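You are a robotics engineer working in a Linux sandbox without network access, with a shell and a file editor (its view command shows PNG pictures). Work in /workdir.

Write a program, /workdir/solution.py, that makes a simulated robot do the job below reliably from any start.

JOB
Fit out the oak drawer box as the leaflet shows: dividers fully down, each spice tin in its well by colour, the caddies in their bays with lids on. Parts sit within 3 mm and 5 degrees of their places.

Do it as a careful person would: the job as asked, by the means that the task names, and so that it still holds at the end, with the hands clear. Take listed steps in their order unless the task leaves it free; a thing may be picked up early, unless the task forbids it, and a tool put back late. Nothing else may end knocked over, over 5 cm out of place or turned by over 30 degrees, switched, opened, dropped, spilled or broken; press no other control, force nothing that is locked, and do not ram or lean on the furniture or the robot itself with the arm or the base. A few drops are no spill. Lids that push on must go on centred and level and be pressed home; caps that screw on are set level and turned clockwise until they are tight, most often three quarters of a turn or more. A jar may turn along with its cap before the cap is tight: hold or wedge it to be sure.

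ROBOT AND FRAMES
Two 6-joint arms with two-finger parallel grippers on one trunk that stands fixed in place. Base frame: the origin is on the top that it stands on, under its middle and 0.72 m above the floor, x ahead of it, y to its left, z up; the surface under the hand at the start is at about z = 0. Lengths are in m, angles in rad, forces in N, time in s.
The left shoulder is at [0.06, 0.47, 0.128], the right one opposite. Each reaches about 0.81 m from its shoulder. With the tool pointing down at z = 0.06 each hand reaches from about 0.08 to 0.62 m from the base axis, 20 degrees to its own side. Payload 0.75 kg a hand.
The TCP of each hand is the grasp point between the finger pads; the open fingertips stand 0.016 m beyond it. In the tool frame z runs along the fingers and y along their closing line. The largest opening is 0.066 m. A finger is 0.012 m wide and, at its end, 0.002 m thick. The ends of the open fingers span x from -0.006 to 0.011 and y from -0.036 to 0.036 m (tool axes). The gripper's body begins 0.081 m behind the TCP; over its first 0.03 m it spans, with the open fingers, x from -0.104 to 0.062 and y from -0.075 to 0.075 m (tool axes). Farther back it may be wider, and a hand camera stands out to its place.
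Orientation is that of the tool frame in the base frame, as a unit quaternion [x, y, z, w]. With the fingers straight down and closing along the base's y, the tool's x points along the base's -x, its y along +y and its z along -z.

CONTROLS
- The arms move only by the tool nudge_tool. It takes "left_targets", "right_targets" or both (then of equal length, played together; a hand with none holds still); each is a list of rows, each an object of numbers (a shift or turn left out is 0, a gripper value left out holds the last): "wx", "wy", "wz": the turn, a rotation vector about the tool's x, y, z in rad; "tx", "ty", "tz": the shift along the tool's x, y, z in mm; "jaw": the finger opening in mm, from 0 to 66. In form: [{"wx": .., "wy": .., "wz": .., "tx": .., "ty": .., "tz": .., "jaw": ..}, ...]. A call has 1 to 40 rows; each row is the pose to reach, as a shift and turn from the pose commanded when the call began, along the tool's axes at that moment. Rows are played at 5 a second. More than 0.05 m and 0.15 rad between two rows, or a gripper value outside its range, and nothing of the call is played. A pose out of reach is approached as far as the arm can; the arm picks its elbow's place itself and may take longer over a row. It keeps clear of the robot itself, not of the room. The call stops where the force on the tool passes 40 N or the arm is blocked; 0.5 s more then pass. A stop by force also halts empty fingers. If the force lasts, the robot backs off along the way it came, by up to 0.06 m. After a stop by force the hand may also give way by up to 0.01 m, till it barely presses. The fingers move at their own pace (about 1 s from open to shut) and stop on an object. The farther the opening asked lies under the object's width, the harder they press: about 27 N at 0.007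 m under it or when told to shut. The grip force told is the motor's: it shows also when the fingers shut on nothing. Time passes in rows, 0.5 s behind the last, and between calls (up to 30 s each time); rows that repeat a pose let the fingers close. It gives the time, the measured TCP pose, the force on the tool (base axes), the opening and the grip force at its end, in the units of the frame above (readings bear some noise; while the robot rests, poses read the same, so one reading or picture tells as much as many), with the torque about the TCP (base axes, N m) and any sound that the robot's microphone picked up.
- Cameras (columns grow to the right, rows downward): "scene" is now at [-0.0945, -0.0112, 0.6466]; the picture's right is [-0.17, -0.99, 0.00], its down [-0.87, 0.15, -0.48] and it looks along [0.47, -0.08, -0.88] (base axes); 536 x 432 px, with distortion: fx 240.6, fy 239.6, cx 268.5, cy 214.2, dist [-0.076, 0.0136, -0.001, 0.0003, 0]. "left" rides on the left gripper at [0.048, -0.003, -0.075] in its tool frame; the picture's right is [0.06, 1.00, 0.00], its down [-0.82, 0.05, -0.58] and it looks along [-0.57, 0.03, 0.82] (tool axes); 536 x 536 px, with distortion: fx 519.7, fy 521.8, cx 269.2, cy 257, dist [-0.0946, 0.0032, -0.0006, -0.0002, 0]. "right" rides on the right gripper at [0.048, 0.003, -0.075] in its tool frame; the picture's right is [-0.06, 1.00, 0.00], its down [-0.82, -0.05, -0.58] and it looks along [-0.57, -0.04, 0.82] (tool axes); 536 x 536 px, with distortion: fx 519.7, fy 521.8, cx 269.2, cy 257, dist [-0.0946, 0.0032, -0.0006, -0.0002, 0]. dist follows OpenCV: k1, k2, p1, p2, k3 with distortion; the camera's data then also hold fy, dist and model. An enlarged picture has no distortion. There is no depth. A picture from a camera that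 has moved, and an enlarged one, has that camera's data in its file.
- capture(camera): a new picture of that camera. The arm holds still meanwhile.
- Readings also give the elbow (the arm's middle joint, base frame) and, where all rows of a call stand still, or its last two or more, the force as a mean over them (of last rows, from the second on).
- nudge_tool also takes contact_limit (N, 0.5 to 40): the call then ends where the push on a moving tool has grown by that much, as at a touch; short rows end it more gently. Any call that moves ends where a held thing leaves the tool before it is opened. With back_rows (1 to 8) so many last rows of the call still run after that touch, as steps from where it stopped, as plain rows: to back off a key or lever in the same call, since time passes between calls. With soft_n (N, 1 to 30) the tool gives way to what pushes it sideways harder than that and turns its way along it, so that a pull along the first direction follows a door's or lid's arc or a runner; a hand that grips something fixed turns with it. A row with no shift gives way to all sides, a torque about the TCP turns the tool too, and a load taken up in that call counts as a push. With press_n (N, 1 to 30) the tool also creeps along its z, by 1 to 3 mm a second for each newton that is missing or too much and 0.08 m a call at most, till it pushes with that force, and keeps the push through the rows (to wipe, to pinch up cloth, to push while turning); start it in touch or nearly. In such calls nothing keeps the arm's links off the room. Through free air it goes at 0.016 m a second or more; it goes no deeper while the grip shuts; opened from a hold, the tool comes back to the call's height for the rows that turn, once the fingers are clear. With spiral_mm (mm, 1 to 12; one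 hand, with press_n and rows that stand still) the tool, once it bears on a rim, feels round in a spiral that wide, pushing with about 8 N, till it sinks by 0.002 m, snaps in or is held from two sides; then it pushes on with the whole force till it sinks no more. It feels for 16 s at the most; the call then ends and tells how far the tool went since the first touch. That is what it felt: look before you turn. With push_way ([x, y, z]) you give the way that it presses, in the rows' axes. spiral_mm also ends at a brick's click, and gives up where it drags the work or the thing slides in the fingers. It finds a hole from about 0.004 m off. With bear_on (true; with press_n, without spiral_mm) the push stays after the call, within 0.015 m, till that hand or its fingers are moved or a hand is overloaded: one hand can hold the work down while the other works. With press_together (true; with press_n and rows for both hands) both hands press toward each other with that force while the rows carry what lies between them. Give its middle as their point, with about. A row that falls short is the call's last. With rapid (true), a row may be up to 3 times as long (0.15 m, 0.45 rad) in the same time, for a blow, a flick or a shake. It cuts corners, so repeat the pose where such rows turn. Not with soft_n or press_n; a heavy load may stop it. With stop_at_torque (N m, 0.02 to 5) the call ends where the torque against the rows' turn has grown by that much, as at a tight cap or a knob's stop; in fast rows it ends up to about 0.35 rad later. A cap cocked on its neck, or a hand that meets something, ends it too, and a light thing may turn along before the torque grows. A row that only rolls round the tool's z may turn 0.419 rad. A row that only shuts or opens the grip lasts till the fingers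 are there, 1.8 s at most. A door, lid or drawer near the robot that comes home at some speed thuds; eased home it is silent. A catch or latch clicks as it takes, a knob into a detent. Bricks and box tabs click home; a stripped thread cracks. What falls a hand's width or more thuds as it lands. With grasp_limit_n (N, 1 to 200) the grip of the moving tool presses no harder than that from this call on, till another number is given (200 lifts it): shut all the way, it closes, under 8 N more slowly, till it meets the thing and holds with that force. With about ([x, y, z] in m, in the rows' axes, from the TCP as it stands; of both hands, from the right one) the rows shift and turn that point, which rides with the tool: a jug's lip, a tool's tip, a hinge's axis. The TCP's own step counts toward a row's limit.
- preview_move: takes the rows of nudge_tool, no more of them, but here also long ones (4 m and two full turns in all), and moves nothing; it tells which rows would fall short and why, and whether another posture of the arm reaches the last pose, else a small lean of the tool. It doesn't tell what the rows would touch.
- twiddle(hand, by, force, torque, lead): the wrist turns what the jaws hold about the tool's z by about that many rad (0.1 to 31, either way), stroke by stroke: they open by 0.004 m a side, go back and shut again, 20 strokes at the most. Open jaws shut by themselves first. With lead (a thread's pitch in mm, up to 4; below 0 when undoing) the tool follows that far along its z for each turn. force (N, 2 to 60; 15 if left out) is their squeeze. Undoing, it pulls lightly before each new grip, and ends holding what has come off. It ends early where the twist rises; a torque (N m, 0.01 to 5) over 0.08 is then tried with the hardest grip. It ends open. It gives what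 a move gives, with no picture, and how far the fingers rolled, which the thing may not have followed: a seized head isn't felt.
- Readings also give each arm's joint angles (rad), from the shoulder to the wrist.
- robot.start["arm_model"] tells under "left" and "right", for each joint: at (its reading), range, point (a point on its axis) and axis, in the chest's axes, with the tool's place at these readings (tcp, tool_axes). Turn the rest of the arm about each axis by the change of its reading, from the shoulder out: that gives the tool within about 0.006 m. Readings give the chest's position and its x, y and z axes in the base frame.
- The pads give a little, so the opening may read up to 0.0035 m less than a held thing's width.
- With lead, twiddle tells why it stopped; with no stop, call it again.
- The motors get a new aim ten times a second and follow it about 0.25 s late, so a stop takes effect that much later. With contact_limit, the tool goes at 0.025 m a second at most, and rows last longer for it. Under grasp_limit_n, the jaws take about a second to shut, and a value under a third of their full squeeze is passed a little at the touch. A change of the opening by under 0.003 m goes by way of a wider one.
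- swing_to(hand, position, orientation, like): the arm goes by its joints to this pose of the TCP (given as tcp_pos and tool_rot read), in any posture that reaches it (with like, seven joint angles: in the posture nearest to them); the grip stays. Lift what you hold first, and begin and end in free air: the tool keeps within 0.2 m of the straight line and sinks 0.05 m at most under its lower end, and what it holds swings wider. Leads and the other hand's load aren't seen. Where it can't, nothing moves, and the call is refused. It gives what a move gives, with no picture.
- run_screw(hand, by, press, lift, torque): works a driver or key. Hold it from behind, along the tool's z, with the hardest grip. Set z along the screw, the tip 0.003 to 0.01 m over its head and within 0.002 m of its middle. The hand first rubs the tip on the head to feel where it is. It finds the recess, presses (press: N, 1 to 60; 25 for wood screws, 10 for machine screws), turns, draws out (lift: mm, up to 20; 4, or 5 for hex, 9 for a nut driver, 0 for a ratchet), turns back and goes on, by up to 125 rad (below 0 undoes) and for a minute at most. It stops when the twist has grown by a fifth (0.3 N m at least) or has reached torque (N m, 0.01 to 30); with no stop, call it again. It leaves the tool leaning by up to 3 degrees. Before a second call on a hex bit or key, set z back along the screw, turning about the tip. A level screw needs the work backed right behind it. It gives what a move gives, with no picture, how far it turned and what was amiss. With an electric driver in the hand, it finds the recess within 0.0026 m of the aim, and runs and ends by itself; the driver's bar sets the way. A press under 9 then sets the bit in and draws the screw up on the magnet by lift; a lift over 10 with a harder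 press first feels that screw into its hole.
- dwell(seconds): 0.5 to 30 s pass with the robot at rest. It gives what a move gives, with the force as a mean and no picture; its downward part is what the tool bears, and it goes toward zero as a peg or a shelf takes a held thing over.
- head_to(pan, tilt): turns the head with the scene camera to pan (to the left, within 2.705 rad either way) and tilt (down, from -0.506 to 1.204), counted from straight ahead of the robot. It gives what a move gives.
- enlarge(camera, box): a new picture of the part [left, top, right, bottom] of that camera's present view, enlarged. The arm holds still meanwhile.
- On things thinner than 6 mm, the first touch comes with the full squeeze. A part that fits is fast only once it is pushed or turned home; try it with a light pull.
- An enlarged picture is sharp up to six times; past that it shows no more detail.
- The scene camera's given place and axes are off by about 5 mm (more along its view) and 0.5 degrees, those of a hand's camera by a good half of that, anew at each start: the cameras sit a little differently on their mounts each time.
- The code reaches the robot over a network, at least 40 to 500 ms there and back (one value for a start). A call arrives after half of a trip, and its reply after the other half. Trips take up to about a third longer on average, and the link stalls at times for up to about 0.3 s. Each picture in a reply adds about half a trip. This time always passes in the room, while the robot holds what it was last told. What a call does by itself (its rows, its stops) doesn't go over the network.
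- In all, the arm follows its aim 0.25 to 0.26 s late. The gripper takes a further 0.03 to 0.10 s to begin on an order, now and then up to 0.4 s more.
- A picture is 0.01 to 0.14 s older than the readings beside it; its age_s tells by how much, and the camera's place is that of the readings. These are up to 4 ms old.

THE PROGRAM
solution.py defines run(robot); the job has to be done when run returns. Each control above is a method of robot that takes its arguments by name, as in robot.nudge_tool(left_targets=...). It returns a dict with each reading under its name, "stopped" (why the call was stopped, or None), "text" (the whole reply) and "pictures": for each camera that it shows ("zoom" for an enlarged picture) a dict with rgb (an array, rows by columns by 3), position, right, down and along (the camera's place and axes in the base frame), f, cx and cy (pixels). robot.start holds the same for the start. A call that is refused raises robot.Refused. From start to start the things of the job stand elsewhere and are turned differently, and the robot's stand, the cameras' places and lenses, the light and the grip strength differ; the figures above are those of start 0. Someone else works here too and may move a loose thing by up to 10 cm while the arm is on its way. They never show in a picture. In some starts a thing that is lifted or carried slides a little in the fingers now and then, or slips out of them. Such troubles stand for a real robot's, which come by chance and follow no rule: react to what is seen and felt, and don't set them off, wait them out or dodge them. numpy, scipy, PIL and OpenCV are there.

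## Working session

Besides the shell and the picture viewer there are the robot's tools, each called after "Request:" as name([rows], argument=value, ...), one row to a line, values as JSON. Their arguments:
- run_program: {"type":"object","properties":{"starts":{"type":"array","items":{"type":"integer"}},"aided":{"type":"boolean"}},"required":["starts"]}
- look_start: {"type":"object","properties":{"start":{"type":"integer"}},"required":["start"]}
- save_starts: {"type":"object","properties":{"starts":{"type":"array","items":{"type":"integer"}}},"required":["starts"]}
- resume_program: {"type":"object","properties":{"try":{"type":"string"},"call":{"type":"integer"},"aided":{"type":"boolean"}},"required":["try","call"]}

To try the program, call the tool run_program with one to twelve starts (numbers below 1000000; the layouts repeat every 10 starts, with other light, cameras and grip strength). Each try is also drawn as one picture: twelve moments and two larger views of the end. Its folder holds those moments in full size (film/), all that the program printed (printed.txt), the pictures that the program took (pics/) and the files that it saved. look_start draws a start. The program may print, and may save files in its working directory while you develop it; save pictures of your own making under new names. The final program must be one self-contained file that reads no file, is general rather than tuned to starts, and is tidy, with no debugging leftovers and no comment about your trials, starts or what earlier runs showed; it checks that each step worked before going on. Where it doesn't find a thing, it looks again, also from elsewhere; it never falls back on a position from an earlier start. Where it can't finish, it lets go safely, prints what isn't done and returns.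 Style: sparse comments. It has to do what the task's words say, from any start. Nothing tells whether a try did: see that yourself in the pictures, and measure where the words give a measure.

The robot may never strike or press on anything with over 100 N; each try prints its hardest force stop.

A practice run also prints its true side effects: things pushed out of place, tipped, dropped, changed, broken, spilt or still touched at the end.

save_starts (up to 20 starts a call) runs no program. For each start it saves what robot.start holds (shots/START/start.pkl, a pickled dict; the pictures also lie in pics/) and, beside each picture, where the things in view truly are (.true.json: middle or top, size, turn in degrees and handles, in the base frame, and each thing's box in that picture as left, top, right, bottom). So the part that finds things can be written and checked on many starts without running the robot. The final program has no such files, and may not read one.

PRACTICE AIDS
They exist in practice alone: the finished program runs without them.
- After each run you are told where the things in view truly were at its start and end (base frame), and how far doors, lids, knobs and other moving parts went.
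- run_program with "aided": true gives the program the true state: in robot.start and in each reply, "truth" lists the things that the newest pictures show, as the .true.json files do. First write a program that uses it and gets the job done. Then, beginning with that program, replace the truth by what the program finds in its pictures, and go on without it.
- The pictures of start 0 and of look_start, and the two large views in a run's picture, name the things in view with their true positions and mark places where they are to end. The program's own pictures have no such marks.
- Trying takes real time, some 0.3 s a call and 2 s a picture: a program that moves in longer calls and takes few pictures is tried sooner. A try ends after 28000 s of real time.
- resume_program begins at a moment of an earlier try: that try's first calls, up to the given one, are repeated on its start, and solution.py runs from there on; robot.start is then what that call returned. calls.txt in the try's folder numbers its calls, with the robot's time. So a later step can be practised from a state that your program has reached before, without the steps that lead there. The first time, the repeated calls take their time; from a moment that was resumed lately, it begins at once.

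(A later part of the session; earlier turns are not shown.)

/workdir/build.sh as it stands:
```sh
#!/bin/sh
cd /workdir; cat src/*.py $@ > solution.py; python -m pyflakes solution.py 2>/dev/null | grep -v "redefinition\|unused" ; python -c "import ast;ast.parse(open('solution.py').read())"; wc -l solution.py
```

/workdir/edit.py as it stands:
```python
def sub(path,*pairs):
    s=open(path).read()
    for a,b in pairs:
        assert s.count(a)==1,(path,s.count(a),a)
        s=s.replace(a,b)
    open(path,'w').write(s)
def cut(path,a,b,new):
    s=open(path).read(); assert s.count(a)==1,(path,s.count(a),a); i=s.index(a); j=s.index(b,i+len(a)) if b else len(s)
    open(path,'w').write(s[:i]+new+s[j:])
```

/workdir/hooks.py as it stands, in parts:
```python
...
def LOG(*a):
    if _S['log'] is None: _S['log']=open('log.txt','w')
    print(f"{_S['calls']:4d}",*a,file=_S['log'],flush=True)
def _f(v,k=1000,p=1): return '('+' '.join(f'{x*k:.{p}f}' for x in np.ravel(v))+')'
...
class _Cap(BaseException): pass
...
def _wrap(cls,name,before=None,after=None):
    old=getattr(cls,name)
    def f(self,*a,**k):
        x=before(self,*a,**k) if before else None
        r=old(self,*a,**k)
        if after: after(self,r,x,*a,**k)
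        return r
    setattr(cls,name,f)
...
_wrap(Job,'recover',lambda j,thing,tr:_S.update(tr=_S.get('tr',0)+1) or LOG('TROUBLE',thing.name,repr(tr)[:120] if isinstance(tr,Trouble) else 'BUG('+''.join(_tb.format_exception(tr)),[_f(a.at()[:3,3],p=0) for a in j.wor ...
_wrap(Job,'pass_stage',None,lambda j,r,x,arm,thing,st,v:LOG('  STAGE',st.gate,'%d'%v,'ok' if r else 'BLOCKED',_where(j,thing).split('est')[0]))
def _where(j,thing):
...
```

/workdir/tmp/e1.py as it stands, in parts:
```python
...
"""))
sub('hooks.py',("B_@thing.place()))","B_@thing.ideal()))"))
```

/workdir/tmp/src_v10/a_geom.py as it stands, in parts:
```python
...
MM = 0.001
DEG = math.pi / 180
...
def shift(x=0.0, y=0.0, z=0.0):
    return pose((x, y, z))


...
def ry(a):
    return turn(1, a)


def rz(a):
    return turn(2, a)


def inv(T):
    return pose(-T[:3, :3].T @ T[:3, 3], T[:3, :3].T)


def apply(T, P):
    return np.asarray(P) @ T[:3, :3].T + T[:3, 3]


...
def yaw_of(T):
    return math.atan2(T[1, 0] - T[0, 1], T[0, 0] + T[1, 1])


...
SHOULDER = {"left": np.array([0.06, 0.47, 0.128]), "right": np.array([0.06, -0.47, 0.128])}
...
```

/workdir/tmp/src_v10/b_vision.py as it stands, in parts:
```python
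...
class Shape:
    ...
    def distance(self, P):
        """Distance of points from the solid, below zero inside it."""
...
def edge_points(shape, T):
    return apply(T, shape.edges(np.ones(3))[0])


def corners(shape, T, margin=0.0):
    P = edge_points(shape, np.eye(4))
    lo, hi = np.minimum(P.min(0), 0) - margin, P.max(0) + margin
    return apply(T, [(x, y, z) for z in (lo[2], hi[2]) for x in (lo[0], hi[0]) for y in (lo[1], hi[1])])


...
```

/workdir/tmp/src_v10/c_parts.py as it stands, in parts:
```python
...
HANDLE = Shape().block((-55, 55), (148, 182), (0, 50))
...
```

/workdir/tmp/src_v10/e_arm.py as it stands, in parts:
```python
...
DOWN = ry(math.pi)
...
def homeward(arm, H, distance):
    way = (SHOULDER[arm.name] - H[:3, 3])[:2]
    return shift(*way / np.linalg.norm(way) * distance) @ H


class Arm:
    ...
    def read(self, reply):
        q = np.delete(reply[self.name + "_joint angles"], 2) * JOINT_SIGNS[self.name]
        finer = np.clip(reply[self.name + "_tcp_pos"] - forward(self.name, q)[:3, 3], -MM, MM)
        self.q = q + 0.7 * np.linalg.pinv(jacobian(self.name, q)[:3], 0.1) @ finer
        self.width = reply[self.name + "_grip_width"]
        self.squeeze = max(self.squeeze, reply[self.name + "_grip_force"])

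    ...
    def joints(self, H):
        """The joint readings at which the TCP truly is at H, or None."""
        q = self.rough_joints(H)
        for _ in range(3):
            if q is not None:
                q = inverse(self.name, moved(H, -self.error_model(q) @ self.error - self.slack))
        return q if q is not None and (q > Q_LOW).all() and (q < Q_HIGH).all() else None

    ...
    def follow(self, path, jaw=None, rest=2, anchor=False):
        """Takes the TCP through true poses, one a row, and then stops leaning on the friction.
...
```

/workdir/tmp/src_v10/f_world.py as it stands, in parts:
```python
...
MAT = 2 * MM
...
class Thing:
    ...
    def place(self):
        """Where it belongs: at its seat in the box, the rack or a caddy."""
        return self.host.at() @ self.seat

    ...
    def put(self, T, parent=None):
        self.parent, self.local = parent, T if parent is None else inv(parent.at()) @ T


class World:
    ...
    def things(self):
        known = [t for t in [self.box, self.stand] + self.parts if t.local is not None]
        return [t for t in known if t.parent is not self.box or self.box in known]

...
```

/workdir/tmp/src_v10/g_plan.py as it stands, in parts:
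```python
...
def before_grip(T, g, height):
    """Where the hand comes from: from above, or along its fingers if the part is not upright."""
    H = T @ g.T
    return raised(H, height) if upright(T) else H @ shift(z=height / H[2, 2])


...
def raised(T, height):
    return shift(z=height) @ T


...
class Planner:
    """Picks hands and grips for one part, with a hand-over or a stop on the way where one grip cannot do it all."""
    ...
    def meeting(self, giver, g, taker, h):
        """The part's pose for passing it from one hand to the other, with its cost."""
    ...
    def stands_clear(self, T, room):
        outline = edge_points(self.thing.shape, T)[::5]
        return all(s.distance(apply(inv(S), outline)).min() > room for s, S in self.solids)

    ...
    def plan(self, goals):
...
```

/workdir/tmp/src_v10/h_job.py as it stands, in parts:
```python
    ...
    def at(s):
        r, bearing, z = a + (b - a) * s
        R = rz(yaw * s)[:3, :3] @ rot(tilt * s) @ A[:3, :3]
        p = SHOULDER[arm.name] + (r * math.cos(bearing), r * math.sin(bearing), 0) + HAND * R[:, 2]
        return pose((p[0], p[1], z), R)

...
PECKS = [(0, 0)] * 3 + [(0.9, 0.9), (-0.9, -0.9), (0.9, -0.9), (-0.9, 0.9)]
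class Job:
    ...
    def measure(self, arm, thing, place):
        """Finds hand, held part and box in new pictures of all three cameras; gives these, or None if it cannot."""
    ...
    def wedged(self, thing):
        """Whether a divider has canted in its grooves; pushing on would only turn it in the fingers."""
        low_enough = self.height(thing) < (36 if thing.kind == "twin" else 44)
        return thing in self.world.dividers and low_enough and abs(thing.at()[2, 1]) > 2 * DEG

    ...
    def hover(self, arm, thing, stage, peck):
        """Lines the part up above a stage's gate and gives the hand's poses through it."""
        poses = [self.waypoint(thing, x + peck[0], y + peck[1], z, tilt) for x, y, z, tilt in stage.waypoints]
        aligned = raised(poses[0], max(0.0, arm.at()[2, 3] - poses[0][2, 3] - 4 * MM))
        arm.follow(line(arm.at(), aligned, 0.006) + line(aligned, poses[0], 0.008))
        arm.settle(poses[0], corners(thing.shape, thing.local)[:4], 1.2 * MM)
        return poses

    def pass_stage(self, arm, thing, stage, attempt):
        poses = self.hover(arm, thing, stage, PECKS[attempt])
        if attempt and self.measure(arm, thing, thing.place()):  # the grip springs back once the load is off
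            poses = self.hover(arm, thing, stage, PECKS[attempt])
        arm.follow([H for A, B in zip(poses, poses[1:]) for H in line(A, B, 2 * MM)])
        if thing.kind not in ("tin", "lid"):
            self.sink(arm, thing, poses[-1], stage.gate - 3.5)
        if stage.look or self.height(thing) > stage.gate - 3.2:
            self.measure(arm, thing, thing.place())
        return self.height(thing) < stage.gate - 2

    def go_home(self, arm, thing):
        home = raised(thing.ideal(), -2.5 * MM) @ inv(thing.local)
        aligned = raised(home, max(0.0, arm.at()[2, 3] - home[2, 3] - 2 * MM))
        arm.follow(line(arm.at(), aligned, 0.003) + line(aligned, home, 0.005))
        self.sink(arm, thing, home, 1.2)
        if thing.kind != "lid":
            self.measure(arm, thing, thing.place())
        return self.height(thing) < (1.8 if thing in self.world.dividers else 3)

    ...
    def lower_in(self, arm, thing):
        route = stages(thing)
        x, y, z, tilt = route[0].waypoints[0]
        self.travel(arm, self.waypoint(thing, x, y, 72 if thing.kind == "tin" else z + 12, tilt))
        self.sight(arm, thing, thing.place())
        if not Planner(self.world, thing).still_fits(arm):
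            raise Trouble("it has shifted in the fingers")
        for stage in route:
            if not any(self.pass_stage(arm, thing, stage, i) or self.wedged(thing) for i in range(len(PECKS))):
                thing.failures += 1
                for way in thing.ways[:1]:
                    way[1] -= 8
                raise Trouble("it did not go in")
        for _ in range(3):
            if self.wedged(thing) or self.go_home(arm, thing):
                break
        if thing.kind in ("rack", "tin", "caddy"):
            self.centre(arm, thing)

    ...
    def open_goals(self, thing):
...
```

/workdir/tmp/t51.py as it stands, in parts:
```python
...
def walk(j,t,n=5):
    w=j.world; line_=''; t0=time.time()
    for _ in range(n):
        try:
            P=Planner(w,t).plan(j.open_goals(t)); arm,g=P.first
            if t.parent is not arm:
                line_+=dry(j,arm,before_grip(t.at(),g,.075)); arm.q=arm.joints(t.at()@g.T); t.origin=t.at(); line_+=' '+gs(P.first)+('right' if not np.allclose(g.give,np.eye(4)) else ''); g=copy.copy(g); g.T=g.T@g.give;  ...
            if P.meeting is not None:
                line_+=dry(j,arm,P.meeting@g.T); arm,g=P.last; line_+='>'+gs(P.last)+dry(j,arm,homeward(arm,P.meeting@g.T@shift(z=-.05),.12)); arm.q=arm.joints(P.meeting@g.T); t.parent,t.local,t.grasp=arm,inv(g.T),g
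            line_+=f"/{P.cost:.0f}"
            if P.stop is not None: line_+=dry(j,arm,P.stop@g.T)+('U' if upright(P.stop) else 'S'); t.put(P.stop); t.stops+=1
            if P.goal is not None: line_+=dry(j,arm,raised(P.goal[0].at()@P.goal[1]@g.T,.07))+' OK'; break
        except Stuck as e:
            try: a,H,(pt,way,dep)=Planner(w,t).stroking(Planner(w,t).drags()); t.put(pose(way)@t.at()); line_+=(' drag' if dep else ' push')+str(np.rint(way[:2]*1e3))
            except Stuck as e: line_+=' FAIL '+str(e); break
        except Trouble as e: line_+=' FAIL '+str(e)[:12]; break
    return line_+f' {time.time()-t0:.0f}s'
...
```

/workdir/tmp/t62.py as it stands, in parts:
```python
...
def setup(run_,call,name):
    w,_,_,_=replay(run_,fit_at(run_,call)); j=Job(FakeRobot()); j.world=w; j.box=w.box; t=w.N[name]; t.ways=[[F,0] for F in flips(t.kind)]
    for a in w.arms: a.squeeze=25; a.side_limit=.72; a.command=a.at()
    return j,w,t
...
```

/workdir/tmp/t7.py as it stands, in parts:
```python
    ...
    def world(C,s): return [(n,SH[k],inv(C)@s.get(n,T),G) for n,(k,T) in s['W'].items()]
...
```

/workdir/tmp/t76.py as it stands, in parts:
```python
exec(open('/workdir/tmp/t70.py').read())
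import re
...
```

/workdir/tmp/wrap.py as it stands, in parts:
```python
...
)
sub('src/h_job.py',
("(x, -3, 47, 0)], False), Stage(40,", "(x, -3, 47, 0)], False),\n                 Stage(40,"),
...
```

```bash
cd /workdir && python - <<'EOF'
from edit import *
cut('src/h_job.py','    def pass_stage(self, arm, thing, stage, attempt):','        arm.follow([H for A, B in zip(poses','''    def pass_stage(self, arm, thing, stage, peck, again):
        poses = self.hover(arm, thing, stage, peck)
        if again and self.measure(arm, thing, thing.place()):  # the grip springs back once the load is off
            poses = self.hover(arm, thing, stage, peck)
''')
sub('src/h_job.py',('''    def go_home(self, arm, thing):
''','''    def enter(self, arm, thing, stage):
        """Tries a gate until the part is past it. A divider is steered against the side on which it missed."""
        steer, feet = np.zeros(2), corners(thing.shape, np.eye(4))[:4]
        for attempt, peck in enumerate(PECKS):
            if self.pass_stage(arm, thing, stage, steer + peck, attempt > 0) or self.wedged(thing):
                return True
            if thing in self.world.dividers:
                miss = max((apply(inv(thing.place()) @ thing.at(), feet) - feet)[:, 0], key=abs) / MM
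                steer = np.clip(steer - np.clip(0.6 * miss, -1.6, 1.6) * thing.seat[:2, 0], -2.4, 2.4)
        return False

    def go_home(self, arm, thing):
'''),
('''            if not any(self.pass_stage(arm, thing, stage, i) or self.wedged(thing) for i in range(len(PECKS))):
''','''            if not self.enter(arm, thing, stage):
'''))
sub('hooks.py',("lambda j,r,x,arm,thing,st,v:LOG('  STAGE',st.gate,'%d'%v,","lambda j,r,x,arm,thing,st,p,v:LOG('  STAGE',st.gate,'%d'%v,thing.kind,_f(p,1),"))
EOF
cat > tmp/t81.py <<'EOF'
# planner-only dry run over random layouts
exec(open('/workdir/tmp/t70.py').read())
def parkpose(j,arm):
    p=np.array([0.24,SHOULDER[arm.name][1],0.27]); return shift(*p)@rz(math.atan2(*(j.box.at()[:3,3]-p)[1::-1]))@DOWN@ry(-.35)
def layout(seed):
    rng=np.random.default_rng(seed); j,w=setup(20+seed%10); B0=w.box.at()
    for a in w.arms: a.squeeze=rng.uniform(22,32)
    loose=[t for t in w.parts if t not in w.dividers and t.local is not None]
    for _ in range(600):
        yaw=rng.choice([-90,0,90,180])+rng.uniform(-13,13)
        T=shift(rng.uniform(.26,.36),apply(B0,(0,.025,0))[1]+rng.uniform(-.03,.03),MAT)@rz(yaw*DEG)@shift(y=-.025)
        P=np.concatenate([edge_points(t.shape,t.at())[::3] for t in w.things() if t is not w.box]); P[:,2]=.004
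        if min(S.distance(apply(inv(T),P)).min() for S in (w.box.shape,HANDLE))>.008: w.box.put(T); break
    for t in loose:
        if t is w.rack: continue
        T0=t.at(); pl=Planner(w,t)
        for _ in range(20):
            T=shift(*rng.normal(size=2)*.04)@T0@rz(rng.uniform(0,6.3))
            if pl.stands_clear(T,.018) and .02<T[0,3]<.56 and abs(T[1,3])<.63 and min(math.dist(T[:2,3],p[:2]) for p in SHOULDER.values())>.135: t.put(T); break
    for a in w.arms: a.q=a.joints(parkpose(j,a)); a.command=a.at(); a.width=.066
    return j,w
def play(j,w,until=None):
    out=[]
    for t in w.parts:
        if t.local is None: continue
        if t.name==until: return t
        m=''
        try:
          for _ in range(4):
            P=Planner(w,t).plan(j.open_goals(t)); arm,g=P.first
            if t.parent is not arm:
                m+=dry(j,arm,before_grip(t.at(),g,.075)); arm.q=arm.joints(t.at()@g.T); t.origin=t.at(); t.parent,t.local,t.grasp=arm,inv(g.T),g; arm.width=g.width
            if P.meeting is not None:
                m+=dry(j,arm,P.meeting@g.T); arm.q=arm.joints(parkpose(j,arm)); arm,g=P.last; m+=dry(j,arm,homeward(arm,P.meeting@g.T@shift(z=-.05),.12)); arm.q=arm.joints(P.meeting@g.T); t.parent,t.local,t.grasp=arm,inv(g.T),g; arm.width=g.width
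            if P.stop is not None: m+=dry(j,arm,raised(P.stop,.025)@g.T)+('' if t.kind=='caddy' else 'S'); arm.q=arm.joints(P.stop@g.T); t.put(P.stop); t.stops+=1
            if P.goal is not None:
                t.host,t.seat=P.goal; m+=dry(j,arm,raised(t.place()@g.T,.07)); t.put(t.place(),w.box); t.done=True
            if P.cost>14: m+=f'/{P.cost:.0f}'
            if t.parent is not arm: arm.q=arm.joints(parkpose(j,arm)); arm.width=.066
            if t.done: break
        except Trouble as e: m+=f' FAIL {e} {np.rint(t.at()[:2,3]*1e3)}'
        if not t.done: m+=' NOTDONE'
        if m: out.append(t.name+':'+m)
        if not t.done and j.open_goals(t): t.host,t.seat=j.open_goals(t)[0]; t.put(t.place(),w.box); t.done=True
        for a in w.arms: a.q=a.joints(parkpose(j,a))
    return out
if len(sys.argv)>2:
  for seed in range(int(sys.argv[1]),int(sys.argv[2])):
    t0=time.time(); j,w=layout(seed); print(seed,np.rint(apply(w.box.at(),(0,.025,0))[:2]*1e3),round(yaw_of(w.box.at())/DEG),'; '.join(play(j,w)),'%.0fs'%(time.time()-t0),flush=True)
EOF
./build.sh; export OMP_NUM_THREADS=1; timeout 560 python tmp/t81.py 0 30
```

```text
2564 solution.py
0 [341. -97.] -13  28s
1 [ 291. -125.] -78  31s
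2 [320.  -0.] -11 black tin:S 27s
3 [269. -36.] -88  28s
4 [ 277. -111.] -172  46s
5 [ 265. -112.] -6  31s
6 [ 359. -112.] 177  43s
7 [ 288. -113.] -95  29s
8 [ 347. -130.] -82  41s
9 [267. -38.] 180  30s
10 [ 294. -117.] 98  34s
11 [275. -94.] 78  31s
12 [272.  10.] -86  23s
13 [268.  -5.] -96  24s
14 [ 324. -130.] -81  30s
15 [ 317. -126.] -102  33s
16 [ 330. -141.] -98  34s
```

```bash
cd /workdir && cat pre.py | head -20; export OMP_NUM_THREADS=1; nohup nice python tmp/t81.py 17 70 > tmp/t81.out 2>&1 &
sleep 5; cd /workdir; cat > until2.py <<'EOF'
_wrap(Job,'complete',lambda j,t:(_ for _ in ()).throw(_Cap('enough')) if t.kind=='rack' else None)
EOF
./build.sh hooks.py until2.py
```

```text
import glob as _g
for _f in sorted(_g.glob('/workdir/src/*.py'))+['/workdir/dev.py']: exec(compile(open(_f).read(),_f,'exec'))
def kind_of(n): return {'oak drawer box':'box','dark grooved divider':'dark','twin slot divider':'twin','cross divider':'cross','dark spice rack':'rack','oak caddy':'caddy','caddy lid':'lid'}.get(n,'tin')
def tpose(t):
    k=kind_of(t['name']); T=shift(*t['centre'][:2],t['foot_top_z'][0])@rz(t['yaw']*DEG)
    return T@shift(0,-.025) if k=='box' else T@rz(-math.pi/2) if k=='twin' else T
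class FakeRobot: start=pickle.load(open('/workdir/shots/0/start.pkl','rb'))
def unpic(d,N={}):
    p=Picture(dict(rgb=cv2.imdecode(d['png'],1),position=d['cam'][:3,3],right=d['cam'][:3,0],down=d['cam'][:3,1],along=d['cam'][:3,2],f=d['focal'][0],fy=d['focal'][1],cx=d['centre'][0]+.5,cy=d['centre'][1]+.5,dist=d['dist']),N.get(d.get('carrier'))); p.tint=d.get('tint',p.tint); return p
def replay(run,n):
    st,views,spreads,effort,truth=pickle.load(open(glob.glob(f'/workdir/runs/{run}/f{n:03d}.pkl')[0],'rb'))
    w=World(FakeRobot()); N={x.name:x for x in w.arms+[w.box,w.stand]+w.parts}; w.N=N; w.tint=st['tint']; w.truth=truth
    w.head=Picture(FakeRobot.start['pictures']['scene']); w.head.cam=st['head']
    for k,(p,l,d,h,s,o) in st['things'].items(): t=N[k]; t.parent=N.get(p); t.local=l; t.done=d; t.host=N.get(h); t.seat=s; t.origin=o
    for k,d in st['arms'].items(): N[k].__dict__.update(d)
    return w,[unpic(v,N) for v in views],{N[k]:s for k,s in spreads.items()},effort
from PIL import Image
def loadpic(f):
    d=json.load(open(f[:-4]+'.json')); d['rgb']=np.array(Image.open(f).convert('RGB')); return d
class SceneRobot(FakeRobot):
2674 solution.py
```

Request:
run_program(starts=[426,209,136,149], aided=true)

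```text
start 426: the program ran to its end; ended at 465 s after 228 calls; force stops 0; side effects: none; picture: runs/039_start426/film.png
truly, at the start (base frame, m): oak drawer box middle [0.265, -0.12, 0.039], turned -90.0 degrees; dark grooved divider middle [0.255, 0.095, 0.026], turned -90.0 degrees; twin slot divider middle [0.255, 0.135, 0.026], turned 0.0 degrees; cross divider middle [0.255, 0.215, 0.026], turned -90.0 degrees; cross divider middle [0.255, 0.175, 0.026], turned -90.0 degrees; dark spice rack middle [0.18, -0.324, 0.011], turned -94.0 degrees; red paprika tin middle [0.368, -0.344, 0.03], turned -88.0 degrees; yellow turmeric tin middle [0.191, -0.516, 0.03], turned 123.0 degrees; green oregano tin middle [0.21, -0.42, 0.03], turned 9.0 degrees; white salt tin middle [0.273, -0.557, 0.03], turned 149.0 degrees; black pepper tin middle [0.018, -0.315, 0.03], turned 109.0 degrees; oak caddy middle [0.059, 0.246, 0.027], turned -118.0 degrees; caddy lid middle [0.305, -0.436, 0.013], turned -59.0 degrees; oak caddy middle [0.44, 0.315, 0.027], turned -66.0 degrees; caddy lid middle [0.37, -0.608, 0.013], turned -158.0 degrees; oak caddy middle [0.27, 0.29, 0.027], turned 119.0 degrees
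truly, at the end (base frame, m): oak drawer box middle [0.265, -0.12, 0.039], turned -90.0 degrees; dark grooved divider middle [0.24, -0.187, 0.03], turned -90.0 degrees; twin slot divider middle [0.264, -0.086, 0.03], turned -90.0 degrees; cross divider middle [0.24, -0.12, 0.03], turned -90.0 degrees; cross divider middle [0.241, -0.054, 0.03], turned -90.0 degrees; dark spice rack middle [0.18, -0.324, 0.011], turned -94.0 degrees; red paprika tin middle [0.368, -0.344, 0.03], turned -88.0 degrees; yellow turmeric tin middle [0.191, -0.516, 0.03], turned 123.0 degrees; green oregano tin middle [0.21, -0.42, 0.03], turned 9.0 degrees; white salt tin middle [0.273, -0.557, 0.03], turned 149.0 degrees; black pepper tin middle [0.018, -0.315, 0.03], turned 109.0 degrees; oak caddy middle [0.059, 0.246, 0.027], turned -118.0 degrees; caddy lid middle [0.305, -0.436, 0.013], turned -59.0 degrees; oak caddy middle [0.44, 0.315, 0.027], turned -66.0 degrees; caddy lid middle [0.37, -0.608, 0.013], turned -158.0 degrees; oak caddy middle [0.218, 0.334, 0.027], turned 118.0 degrees
cross divider 2: something near it has moved
None)
<run_path>._Cap: enough

real 417 robot 463 pics 106 calls 228

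start 209: the program ran to its end; ended at 344 s after 212 calls; force stops 0; side effects: none; picture: runs/039_start209/film.png
truly, at the start (base frame, m): oak drawer box middle [0.282, -0.008, 0.039], turned -77.0 degrees; dark grooved divider middle [0.355, 0.195, 0.026], turned -90.0 degrees; twin slot divider middle [0.355, 0.235, 0.026], turned 0.0 degrees; cross divider middle [0.355, 0.315, 0.026], turned -90.0 degrees; cross divider middle [0.355, 0.275, 0.026], turned -90.0 degrees; dark spice rack middle [0.231, -0.243, 0.011], turned -87.0 degrees; red paprika tin middle [0.427, -0.317, 0.03], turned 14.0 degrees; yellow turmeric tin middle [0.221, -0.328, 0.03], turned 180.0 degrees; green oregano tin middle [0.359, -0.364, 0.03], turned -95.0 degrees; white salt tin middle [0.259, -0.402, 0.03], turned -87.0 degrees; black pepper tin middle [0.281, -0.329, 0.03], turned -92.0 degrees; oak caddy middle [0.479, 0.551, 0.027], turned 1.0 degrees; caddy lid middle [0.466, -0.419, 0.013], turned -89.0 degrees; oak caddy middle [0.559, -0.024, 0.027], turned -46.0 degrees; caddy lid middle [0.343, -0.547, 0.013], turned -137.0 degrees; oak caddy middle [0.251, 0.524, 0.027], turned 177.0 degrees
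truly, at the end (base frame, m): oak drawer box middle [0.282, -0.008, 0.039], turned -77.0 degrees; dark grooved divider middle [0.272, -0.078, 0.03], turned -77.0 degrees; twin slot divider middle [0.272, 0.024, 0.03], turned -77.0 degrees; cross divider middle [0.242, 0.05, 0.03], turned -77.0 degrees; cross divider middle [0.258, -0.014, 0.03], turned -77.0 degrees; dark spice rack middle [0.231, -0.243, 0.011], turned -87.0 degrees; red paprika tin middle [0.427, -0.317, 0.03], turned 14.0 degrees; yellow turmeric tin middle [0.221, -0.328, 0.03], turned 180.0 degrees; green oregano tin middle [0.359, -0.364, 0.03], turned -95.0 degrees; white salt tin middle [0.259, -0.402, 0.03], turned -87.0 degrees; black pepper tin middle [0.281, -0.329, 0.03], turned -92.0 degrees; oak caddy middle [0.479, 0.551, 0.027], turned 1.0 degrees; caddy lid middle [0.466, -0.419, 0.013], turned -89.0 degrees; oak caddy middle [0.559, -0.024, 0.027], turned -46.0 degrees; caddy lid middle [0.343, -0.547, 0.013], turned -137.0 degrees; oak caddy middle [0.251, 0.524, 0.027], turned 177.0 degrees
None)
<run_path>._Cap: enough

real 323 robot 344 pics 93 calls 212

start 136: the program ran to its end; ended at 353 s after 195 calls; force stops 0; side effects: none; picture: runs/039_start136/film.png
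truly, at the start (base frame, m): oak drawer box middle [0.265, -0.12, 0.039], turned -90.0 degrees; dark grooved divider middle [0.255, 0.095, 0.026], turned -90.0 degrees; twin slot divider middle [0.255, 0.135, 0.026], turned 0.0 degrees; cross divider middle [0.255, 0.215, 0.026], turned -90.0 degrees; cross divider middle [0.255, 0.175, 0.026], turned -90.0 degrees; dark spice rack middle [0.18, -0.324, 0.011], turned -94.0 degrees; red paprika tin middle [0.368, -0.344, 0.03], turned -88.0 degrees; yellow turmeric tin middle [0.191, -0.516, 0.03], turned 123.0 degrees; green oregano tin middle [0.21, -0.42, 0.03], turned 9.0 degrees; white salt tin middle [0.273, -0.557, 0.03], turned 149.0 degrees; black pepper tin middle [0.018, -0.315, 0.03], turned 109.0 degrees; oak caddy middle [0.059, 0.246, 0.027], turned -118.0 degrees; caddy lid middle [0.305, -0.436, 0.013], turned -59.0 degrees; oak caddy middle [0.44, 0.315, 0.027], turned -66.0 degrees; caddy lid middle [0.37, -0.608, 0.013], turned -158.0 degrees; oak caddy middle [0.27, 0.29, 0.027], turned 119.0 degrees
truly, at the end (base frame, m): oak drawer box middle [0.265, -0.12, 0.039], turned -90.0 degrees; dark grooved divider middle [0.24, -0.187, 0.03], turned -90.0 degrees; twin slot divider middle [0.264, -0.086, 0.03], turned -90.0 degrees; cross divider middle [0.24, -0.119, 0.03], turned -90.0 degrees; cross divider middle [0.24, -0.054, 0.03], turned -90.0 degrees; dark spice rack middle [0.18, -0.324, 0.011], turned -94.0 degrees; red paprika tin middle [0.368, -0.344, 0.03], turned -88.0 degrees; yellow turmeric tin middle [0.191, -0.516, 0.03], turned 123.0 degrees; green oregano tin middle [0.21, -0.42, 0.03], turned 9.0 degrees; white salt tin middle [0.273, -0.557, 0.03], turned 149.0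 degrees; black pepper tin middle [0.018, -0.315, 0.03], turned 109.0 degrees; oak caddy middle [0.059, 0.246, 0.027], turned -118.0 degrees; caddy lid middle [0.305, -0.436, 0.013], turned -59.0 degrees; oak caddy middle [0.44, 0.315, 0.027], turned -66.0 degrees; caddy lid middle [0.37, -0.608, 0.013], turned -158.0 degrees; oak caddy middle [0.27, 0.29, 0.027], turned 119.0 degrees
None)
<run_path>._Cap: enough

real 333 robot 352 pics 87 calls 195

start 149: the program ran to its end; ended at 348 s after 207 calls; force stops 0; side effects: none; picture: runs/039_start149/film.png
truly, at the start (base frame, m): oak drawer box middle [0.282, -0.008, 0.039], turned -77.0 degrees; dark grooved divider middle [0.355, 0.195, 0.026], turned -90.0 degrees; twin slot divider middle [0.355, 0.235, 0.026], turned 0.0 degrees; cross divider middle [0.355, 0.315, 0.026], turned -90.0 degrees; cross divider middle [0.355, 0.275, 0.026], turned -90.0 degrees; dark spice rack middle [0.231, -0.243, 0.011], turned -87.0 degrees; red paprika tin middle [0.427, -0.317, 0.03], turned 14.0 degrees; yellow turmeric tin middle [0.221, -0.328, 0.03], turned 180.0 degrees; green oregano tin middle [0.359, -0.364, 0.03], turned -95.0 degrees; white salt tin middle [0.259, -0.402, 0.03], turned -87.0 degrees; black pepper tin middle [0.281, -0.329, 0.03], turned -92.0 degrees; oak caddy middle [0.479, 0.551, 0.027], turned 1.0 degrees; caddy lid middle [0.466, -0.419, 0.013], turned -89.0 degrees; oak caddy middle [0.559, -0.024, 0.027], turned -46.0 degrees; caddy lid middle [0.343, -0.547, 0.013], turned -137.0 degrees; oak caddy middle [0.251, 0.524, 0.027], turned 177.0 degrees
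truly, at the end (base frame, m): oak drawer box middle [0.282, -0.008, 0.039], turned -77.0 degrees; dark grooved divider middle [0.273, -0.078, 0.03], turned -77.0 degrees; twin slot divider middle [0.273, 0.024, 0.03], turned -76.0 degrees; cross divider middle [0.242, 0.051, 0.03], turned -77.0 degrees; cross divider middle [0.257, -0.014, 0.03], turned -77.0 degrees; dark spice rack middle [0.231, -0.243, 0.011], turned -87.0 degrees; red paprika tin middle [0.427, -0.317, 0.03], turned 14.0 degrees; yellow turmeric tin middle [0.221, -0.328, 0.03], turned 180.0 degrees; green oregano tin middle [0.359, -0.364, 0.03], turned -95.0 degrees; white salt tin middle [0.259, -0.402, 0.03], turned -87.0 degrees; black pepper tin middle [0.281, -0.329, 0.03], turned -92.0 degrees; oak caddy middle [0.479, 0.551, 0.027], turned 1.0 degrees; caddy lid middle [0.466, -0.419, 0.013], turned -89.0 degrees; oak caddy middle [0.559, -0.024, 0.027], turned -46.0 degrees; caddy lid middle [0.343, -0.547, 0.013], turned -137.0 degrees; oak caddy middle [0.251, 0.524, 0.027], turned 177.0 degrees
None)
<run_path>._Cap: enough

real 331 robot 347 pics 93 calls 207
```

```bash
cd /workdir && ./build.sh && for d in runs/039_*; do echo $d; grep -E "STAGE|TROUBLE|CHECK" $d/log.txt | cut -c1-130; done; cat tmp/t81.out
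```

```text
2564 solution.py
runs/039_start136
  65   STAGE 54 0 dark (0.0 0.0) ok off(0.5 0.3 45.3)(-1.4 -0.4 -0.0) 
  70   STAGE 0 0,0 ok
  77   CHECK dark divider True off(-0.3 0.6 0.0)(0.0 0.0 -0.0) est-true(0.2 0.6 0.0)
  94   STAGE 54 0 twin (0.0 0.0) ok off(1.2 -0.3 46.9)(-0.0 0.3 -0.1) 
 103   STAGE 40 0 twin (0.0 0.0) ok off(-0.3 -0.7 32.1)(0.1 -0.8 -0.2) 
 108   STAGE 0 0,0 ok
 116   CHECK twin divider True off(0.1 0.2 0.0)(0.0 0.0 -0.1) est-true(0.4 -0.3 0.0)
 134   STAGE 54 0 cross (0.0 0.0) ok off(0.1 0.4 45.1)(-1.2 0.4 -0.1) 
 136   STAGE 19.5 0 cross (0.0 0.0) ok off(0.1 -0.3 13.0)(-0.2 0.0 0.1) 
 140   STAGE 0 0,0 ok
 148   CHECK cross divider 1 True off(0.3 0.2 0.0)(0.0 0.0 0.0) est-true(-0.2 0.2 0.0)
 182   STAGE 54 0 cross (0.0 0.0) ok off(-0.4 0.4 46.6)(-1.2 0.0 0.0) 
 184   STAGE 19.5 0 cross (0.0 0.0) ok off(0.4 0.5 14.5)(0.0 0.0 -0.1) 
 188   STAGE 0 0,0 ok
 195   CHECK cross divider 2 True off(-0.5 -0.2 0.0)(0.0 0.0 0.0) est-true(0.5 -0.2 0.0)
runs/039_start149
  85   STAGE 54 0 dark (0.0 0.0) BLOCKED off(-1.6 0.0 47.0)(-3.3 0.8 -0.8) 
  94   STAGE 54 1 dark (1.6 0.0) ok off(0.3 0.4 45.9)(-0.7 0.1 0.0) 
  98   STAGE 0 0,0 ok
 106   CHECK dark divider True off(-0.1 0.4 0.0)(0.0 0.0 -0.0) est-true(0.2 -0.1 0.0)
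 124   STAGE 54 0 twin (0.0 0.0) ok off(2.1 0.3 47.3)(0.1 -0.0 -0.1) 
 131   STAGE 40 0 twin (0.0 0.0) ok off(-0.5 -0.1 35.6)(0.4 -0.5 0.0) 
 135   STAGE 0 0,0 ok
 143   CHECK twin divider True off(-0.0 0.0 0.0)(0.0 0.0 0.0) est-true(0.4 -0.1 0.0)
 162   STAGE 54 0 cross (0.0 0.0) ok off(0.1 -0.8 47.1)(1.4 -0.0 0.0) 
 164   STAGE 19.5 0 cross (0.0 0.0) ok off(0.1 -0.1 14.8)(0.0 -0.0 -0.1) 
 168   STAGE 0 0,0 ok
 176   CHECK cross divider 1 True off(-0.2 -0.3 0.0)(0.0 0.0 0.0) est-true(-0.4 0.4 0.0)
 193   STAGE 54 0 cross (0.0 0.0) ok off(-0.1 -0.5 46.3)(1.3 0.0 -0.0) 
 195   STAGE 19.5 0 cross (0.0 0.0) ok off(0.4 -0.1 13.7)(-0.1 -0.1 0.1) 
 199   STAGE 0 0,0 ok
 207   CHECK cross divider 2 True off(0.2 0.1 0.0)(0.0 0.0 -0.0) est-true(0.2 0.8 0.0)
runs/039_start209
  86   STAGE 54 0 dark (0.0 0.0) BLOCKED off(-3.5 -1.5 53.9)(0.0 0.7 -0.2) 
  96   STAGE 54 1 dark (1.6 0.0) ok off(0.4 0.3 47.1)(-0.9 0.0 -0.1) 
 100   STAGE 0 0,0 ok
 108   CHECK dark divider True off(-0.2 0.5 0.0)(0.0 0.0 -0.1) est-true(-0.1 -0.9 0.0)
 125   STAGE 54 0 twin (0.0 0.0) ok off(1.6 0.0 47.3)(0.0 0.2 -0.0) 
 132   STAGE 40 0 twin (0.0 0.0) ok off(-0.4 -0.1 35.7)(0.4 -0.1 -0.2) 
 136   STAGE 0 0,0 ok
 144   CHECK twin divider True off(0.2 -0.3 0.0)(0.0 0.0 -0.1) est-true(-0.1 0.7 0.0)
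 164   STAGE 54 0 cross (0.0 0.0) ok off(-0.7 -0.3 44.7)(1.1 0.5 0.0) 
 166   STAGE 19.5 0 cross (0.0 0.0) ok off(0.4 0.8 13.1)(-0.1 -0.0 0.0) 
 170   STAGE 0 0,0 ok
 178   CHECK cross divider 1 True off(0.7 -0.2 0.0)(0.0 0.0 -0.0) est-true(0.2 -0.5 0.0)
 198   STAGE 54 0 cross (0.0 0.0) ok off(-0.6 -0.4 46.2)(1.4 0.1 0.1) 
 200   STAGE 19.5 0 cross (0.0 0.0) ok off(0.0 0.0 15.2)(-0.0 -0.1 -0.2) 
 204   STAGE 0 0,0 ok
 212   CHECK cross divider 2 True off(0.4 -0.2 0.0)(0.0 0.0 0.0) est-true(-0.6 0.7 0.0)
runs/039_start426
  68   STAGE 54 0 dark (0.0 0.0) BLOCKED off(-3.6 -1.8 53.4)(-0.2 0.9 -0.0) 
  79   STAGE 54 1 dark (1.6 0.0) BLOCKED off(-0.7 2.8 48.5)(2.6 -0.1 0.4) 
  88   STAGE 54 1 dark (2.4 0.0) ok off(1.2 0.5 45.7)(-1.2 -0.0 -0.1) 
  92   STAGE 0 0,0 ok
  99   CHECK dark divider True off(-0.2 -0.2 0.0)(0.0 0.0 -0.1) est-true(0.3 -0.2 0.0)
 117   STAGE 54 0 twin (0.0 0.0) ok off(-0.2 0.4 44.8)(-0.0 0.0 0.1) 
 125   STAGE 40 0 twin (0.0 0.0) ok off(-0.5 -0.4 37.2)(0.3 0.3 -0.1) 
 129   STAGE 0 0,0 ok
 137   CHECK twin divider True off(0.6 0.6 0.0)(0.0 0.0 0.1) est-true(-0.2 0.1 0.0)
 156   STAGE 54 0 cross (0.0 0.0) ok off(0.2 0.2 43.7)(-1.3 0.1 -0.0) 
 158   STAGE 19.5 0 cross (0.0 0.0) ok off(0.1 0.4 14.2)(-0.1 0.1 -0.1) 
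 162   STAGE 0 0,0 ok
 170   CHECK cross divider 1 True off(0.2 0.3 0.0)(0.0 0.0 0.0) est-true(-0.3 -0.7 0.0)
 174 TROUBLE cross divider 2 Trouble('something near it has moved') ['(324 210 111)', '(239 -470 270)']
 215   STAGE 54 0 cross (0.0 0.0) ok off(-0.5 0.4 46.4)(-1.2 -0.5 0.0) 
 217   STAGE 19.5 0 cross (0.0 0.0) ok off(0.1 0.4 15.2)(0.1 -0.1 -0.1) 
 221   STAGE 0 0,0 ok
 228   CHECK cross divider 2 True off(-0.5 0.3 0.0)(0.0 0.0 0.0) est-true(-0.5 0.3 0.0)
17 [ 281. -105.] -3  26s
18 [ 357. -119.] 169  50s
19 [314. -19.] 7 black tin:S 31s
20 [ 359. -110.] -100  34s
21 [323. -91.] -11  30s
22 [265. -15.] 3 black tin:S/20 27s
23 [325. -11.] -10 black tin:S 23s
24 [ 316. -129.] -180  41s
25 [ 260. -123.] -93  31s
26 [ 341. -117.] 6  29s
27 [ 290. -107.] -169  42s
28 [ 265. -133.] 168  42s
29 [273. -37.] -96  27s
30 [ 338. -100.] 2  25s
```

```bash
cd /workdir && grep -H -E "left the|Not done" runs/0{1,2,3}*/printed.txt | sed 's/printed.txt//' | cut -c1-150 | tail -80; cat inject.py; cat drops.py | head -30
```

```text
runs/016_start30/:Not done: rack, black tin, white tin, green tin, yellow tin, red tin, caddy 1, lid 3
runs/016_start34/:Not done: yellow tin, red tin, caddy 3, lid 1, lid 2, lid 3
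runs/019_start48/:rack: stopped in row 11 (right hand): the held thing left the tool
runs/019_start48/:caddy 3: stopped in row 9 (left hand): the held thing left the tool
runs/020_start52/:caddy 3: stopped in row 10 (left hand): the held thing left the tool
runs/020_start55/:caddy 2: stopped in row 10 (left hand): the held thing left the tool
runs/020_start55/:Not done: caddy 2, lid 3
runs/020_start56/:yellow tin: stopped in row 9 (right hand): the held thing left the tool
runs/020_start57/:cross divider 1: stopped in row 10 (left hand): the held thing left the tool
runs/020_start59/:dark divider: stopped in row 40 (left hand): the held thing left the tool
runs/020_start59/:Not done: dark divider, twin divider, cross divider 1, cross divider 2, rack, black tin, white tin, green tin, yellow tin, red tin, 
runs/022_start55/:caddy 1: stopped in row 11 (left hand): the held thing left the tool
runs/022_start71/:white tin: stopped in row 27 (right hand): the held thing left the tool
runs/022_start78/:caddy 3: stopped in row 9 (left hand): the held thing left the tool
runs/024_start82/:lid 2: stopped in row 25 (left hand): the held thing left the tool
runs/024_start85/:green tin: stopped in row 9 (right hand): the held thing left the tool
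runs/024_start85/:caddy 1: stopped in row 9 (left hand): the held thing left the tool
runs/024_start85/:caddy 1: stopped in row 10 (left hand): the held thing left the tool
runs/024_start88/:black tin: stopped in row 9 (right hand): the held thing left the tool
runs/024_start89/:caddy 2: stopped in row 9 (left hand): the held thing left the tool
runs/025_start91/:twin divider: it has left the fingers
runs/025_start91/:twin divider: it has left the fingers
runs/025_start91/:Not done: twin divider, cross divider 1, cross divider 2, rack, black tin, white tin, green tin, yellow tin, red tin, caddy 1, caddy
runs/025_start93/:Not done: cross divider 2, rack, black tin, white tin, green tin, yellow tin, red tin, caddy 1, caddy 2, caddy 3, lid 1, lid 2, lid 
runs/025_start94/:Not done: twin divider, cross divider 1, cross divider 2, rack, black tin, white tin, green tin, yellow tin, red tin, caddy 1, caddy
runs/025_start96/:Not done: dark divider, twin divider, cross divider 1, cross divider 2, rack, black tin, white tin, green tin, yellow tin, red tin, 
runs/025_start97/:Not done: cross divider 1, cross divider 2, rack, black tin, white tin, green tin, yellow tin, red tin, caddy 1, caddy 2, caddy 3, l
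runs/025_start98/:Not done: dark divider, twin divider, cross divider 1, cross divider 2, rack, black tin, white tin, green tin, yellow tin, red tin, 
runs/026_start102/:yellow tin: stopped in row 11 (right hand): the held thing left the tool
runs/026_start102/:red tin: stopped in row 19 (right hand): the held thing left the tool
runs/026_start104/:Not done: cross divider 2, rack, black tin, white tin, green tin, yellow tin, red tin, caddy 1, caddy 2, caddy 3, lid 1, lid 2, lid
runs/026_start105/:Not done: twin divider, cross divider 1, cross divider 2, rack, black tin, white tin, green tin, yellow tin, red tin, caddy 1, cadd
runs/027_start105/:cross divider 2: stopped in row 9 (left hand): the held thing left the tool
runs/028_start112/:Not done: dark divider, twin divider, cross divider 1, cross divider 2, rack, black tin, white tin, green tin, yellow tin, red tin,
runs/028_start91/:Not done: dark divider, twin divider, cross divider 1, cross divider 2, rack, black tin, white tin, green tin, yellow tin, red tin, 
runs/028_start98/:Not done: cross divider 2, rack, black tin, white tin, green tin, yellow tin, red tin, caddy 1, caddy 2, caddy 3, lid 1, lid 2, lid 
runs/029_start112/:Not done: dark divider, twin divider, cross divider 1, cross divider 2, rack, black tin, white tin, green tin, yellow tin, red tin,
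runs/029_start90/:dark divider: stopped in row 15 (left hand): the held thing left the tool
runs/029_start91/:cross divider 1: stopped in row 9 (left hand): the held thing left the tool
runs/030_start200/:caddy 1: stopped in row 10 (left hand): the held thing left the tool
runs/030_start207/:black tin: stopped in row 18 (right hand): the held thing left the tool
runs/031_start130/:twin divider: stopped in row 9 (left hand): the held thing left the tool
runs/031_start130/:rack: stopped in row 10 (right hand): the held thing left the tool
runs/031_start130/:white tin: stopped in row 10 (right hand): the held thing left the tool
runs/031_start131/:Not done: white tin, green tin, yellow tin, red tin, caddy 1, caddy 2, caddy 3, lid 1, lid 2, lid 3
runs/031_start132/:rack: stopped in row 16 (right hand): the held thing left the tool
runs/031_start136/:green tin: stopped in row 14 (right hand): the held thing left the tool
runs/031_start136/:caddy 3: stopped in row 36 (left hand): the held thing left the tool
runs/031_start137/:white tin: stopped in row 11 (right hand): the held thing left the tool
runs/031_start137/:caddy 3: stopped in row 9 (right hand): the held thing left the tool
runs/031_start138/:yellow tin: stopped (right hand): the held thing left the tool
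runs/032_start131/:Not done: red tin, caddy 1, caddy 2, caddy 3, lid 1, lid 2, lid 3
runs/032_start138/:cross divider 2: stopped in row 11 (left hand): the held thing left the tool
runs/032_start139/:twin divider: stopped in row 9 (left hand): the held thing left the tool
runs/032_start139/:black tin: stopped in row 8 (right hand): the held thing left the tool
runs/032_start146/:Not done: lid 3
runs/032_start156/:Not done: caddy 3, lid 1, lid 2, lid 3
runs/033_start141/:caddy 1: stopped in row 9 (right hand): the held thing left the tool
runs/033_start145/:white tin: stopped in row 12 (right hand): the held thing left the tool
runs/033_start145/:caddy 2: stopped in row 19 (left hand): the held thing left the tool
runs/034_start310/:caddy 3: stopped in row 13 (left hand): the held thing left the tool
runs/034_start311/:Not done: dark divider, twin divider, cross divider 1, cross divider 2, rack, black tin, white tin, green tin, yellow tin, red tin,
runs/034_start316/:Not done: dark divider, twin divider, cross divider 1, cross divider 2, rack, black tin, white tin, green tin, yellow tin, red tin,
runs/035_start420/:white tin: stopped in row 9 (right hand): the held thing left the tool
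runs/035_start420/:caddy 2: stopped in row 11 (right hand): the held thing left the tool
runs/035_start423/:caddy 3: stopped in row 11 (left hand): the held thing left the tool


# ======================= development: open the fingers on the way to practise recovery
_I={}
_S['cap']=(3300,30)
def _choose(job):
    w=job.world; rng=_I['rng']=np.random.default_rng(int(w.head.rgb.sum())%100000); _I['w']=w
    _I['todo']=CHOOSE(w,rng); LOG('INJECT plan',[t.name for t in _I['todo']])
_wrap(Job,'fit_out',_choose)
_play=Arm.play
def _inj(arm,poses,jaws):
    t=_I.get('w') and _I['w'].held(arm)
    if not t or t not in _I['todo'] or len(poses)<16: return _play(arm,poses,jaws)
    _I['todo'].remove(t); rng=_I['rng']
    k=int(rng.integers(8,12)) if rng.random()<EARLY else int(rng.integers(12,len(poses)-2))
    tilt={'tin':.5,'caddy':.55,'lid':.4,'rack':.0}.get(t.kind,.1)*rng.choice([-1,1])*rng.uniform(.6,1.1)
    A=poses[k]; B=raised(A,.012)@(rx(tilt) if t in _I['w'].dividers or rng.random()<.6 else ry(tilt))
    if strain(arm,B)==math.inf: B=A
    P=poses[:k+1]+line(A,B)+[B]*2; _play(arm,P,jaws[:1]*len(P)); _play(arm,[B]*2,[min(OPEN,t.grasp.width+.03)]*2)
    raise Dropped('let go for practice')
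Arm.play=_inj
EARLY=.85
_wrap(Job,'complete',lambda j,t:(_ for _ in ()).throw(_Cap('enough')) if t.name==UNTIL else None)
UNTIL='black tin'
def CHOOSE(w,rng): return [w.tins[i] for i in rng.permutation(5)[:2]]+[w.caddies[rng.integers(3)],w.lids[rng.integers(3)]]+[w.rack]*int(rng.random()<.3)
def CHOOSE(w,rng): return [w.dividers[i] for i in sorted(rng.permutation(4)[:3])]
def CHOOSE(w,rng): return [w.dividers[0],w.dividers[1+rng.integers(3)]]+[w.rack]*int(rng.random()<.4)
UNTIL=None
def CHOOSE(w,rng): return [w.tins[i] for i in rng.permutation(5)[:2]]+[w.caddies[i] for i in rng.permutation(3)[:1]]+[w.lids[rng.integers(3)]]
EARLY=.6
_S['cap']=(5000,30)
def CHOOSE(w,rng): return [w.rack]*int(rng.random()<.5)+[w.caddies[i] for i in rng.permutation(3)[:1]]+[w.lids[i] for i in rng.permutation(3)[:2]]
EARLY=.4
_S['cap']=(3500,20)


# ======================= development: let parts go to collect pictures of fallen parts
def _collect(job):
    w=job.world; rng=np.random.default_rng(int(w.head.rgb.sum())%100000); k=0
    first=int(rng.integers(0,2))
    order=[w.dividers[0]]+[w.dividers[i] for i in (1,)]+w.caddies[:2]+[w.tins[i] for i in rng.permutation(5)[:3]]+[w.lids[0]]
    for thing in order:
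        try:
            P=Planner(w,thing); T=thing.at()
            c,arm,g=min(((P.picking(a,g,T)+g.cost+(9 if thing.kind=='caddy' and g.width<.03 else 0),a,g) for a,g in P.holds),key=lambda x:x[0])
            if c>20: continue
            job.pick(arm,thing,g); A=arm.at()
            tilt={'tin':.55,'caddy':.6,'lid':.3}.get(thing.kind,0)
            B=raised(A,.07)
            if tilt: C=B@ry(rng.choice([-1,1])*tilt) if thing.kind=='tin' or rng.random()<.3 else B@rx(rng.choice([-1,1])*tilt)
            else: C=B@shift(y=rng.choice([-1,1])*rng.uniform(.001,.008))
            arm.follow(line(A,B,.012)+line(B,C))
            last=thing.at(); arm.grip(OPEN,3); thing.put(last); job.park(arm)
            thing.local=None
            maps=w.overview(); truth=list(_S['truth'])
            area=corners(thing.shape,raised(last,-last[2,3]),.08)
            views=w.views(area); truth+=list(_S['truth']); job.world.robot.capture(camera='scene'); truth+=list(_S['truth'])
            known=[corners(x.shape,x.at()).mean(0) for x in w.things()]+_S.setdefault('gone',[])
            new=[t for t in truth if 'box' not in t['name'] and min(np.linalg.norm(c-t['centre']) for c in known)>.016 and ({'dark':'dark g','twin':'twin','cross':'cross','caddy':'oak caddy','lid':'lid'}.get(thing.kind,thing.colour)) in t['name']]
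            close=[]
            if new:
                _S['gone'].append(np.array(new[0]['centre']))
                close=[w.zoom(np.array(new[0]['centre'])+np.array([[x,y,z] for x in(-1,1) for y in(-1,1) for z in(-.4,.4)])*(.14 if thing in w.dividers else .06))]
            k+=1
```

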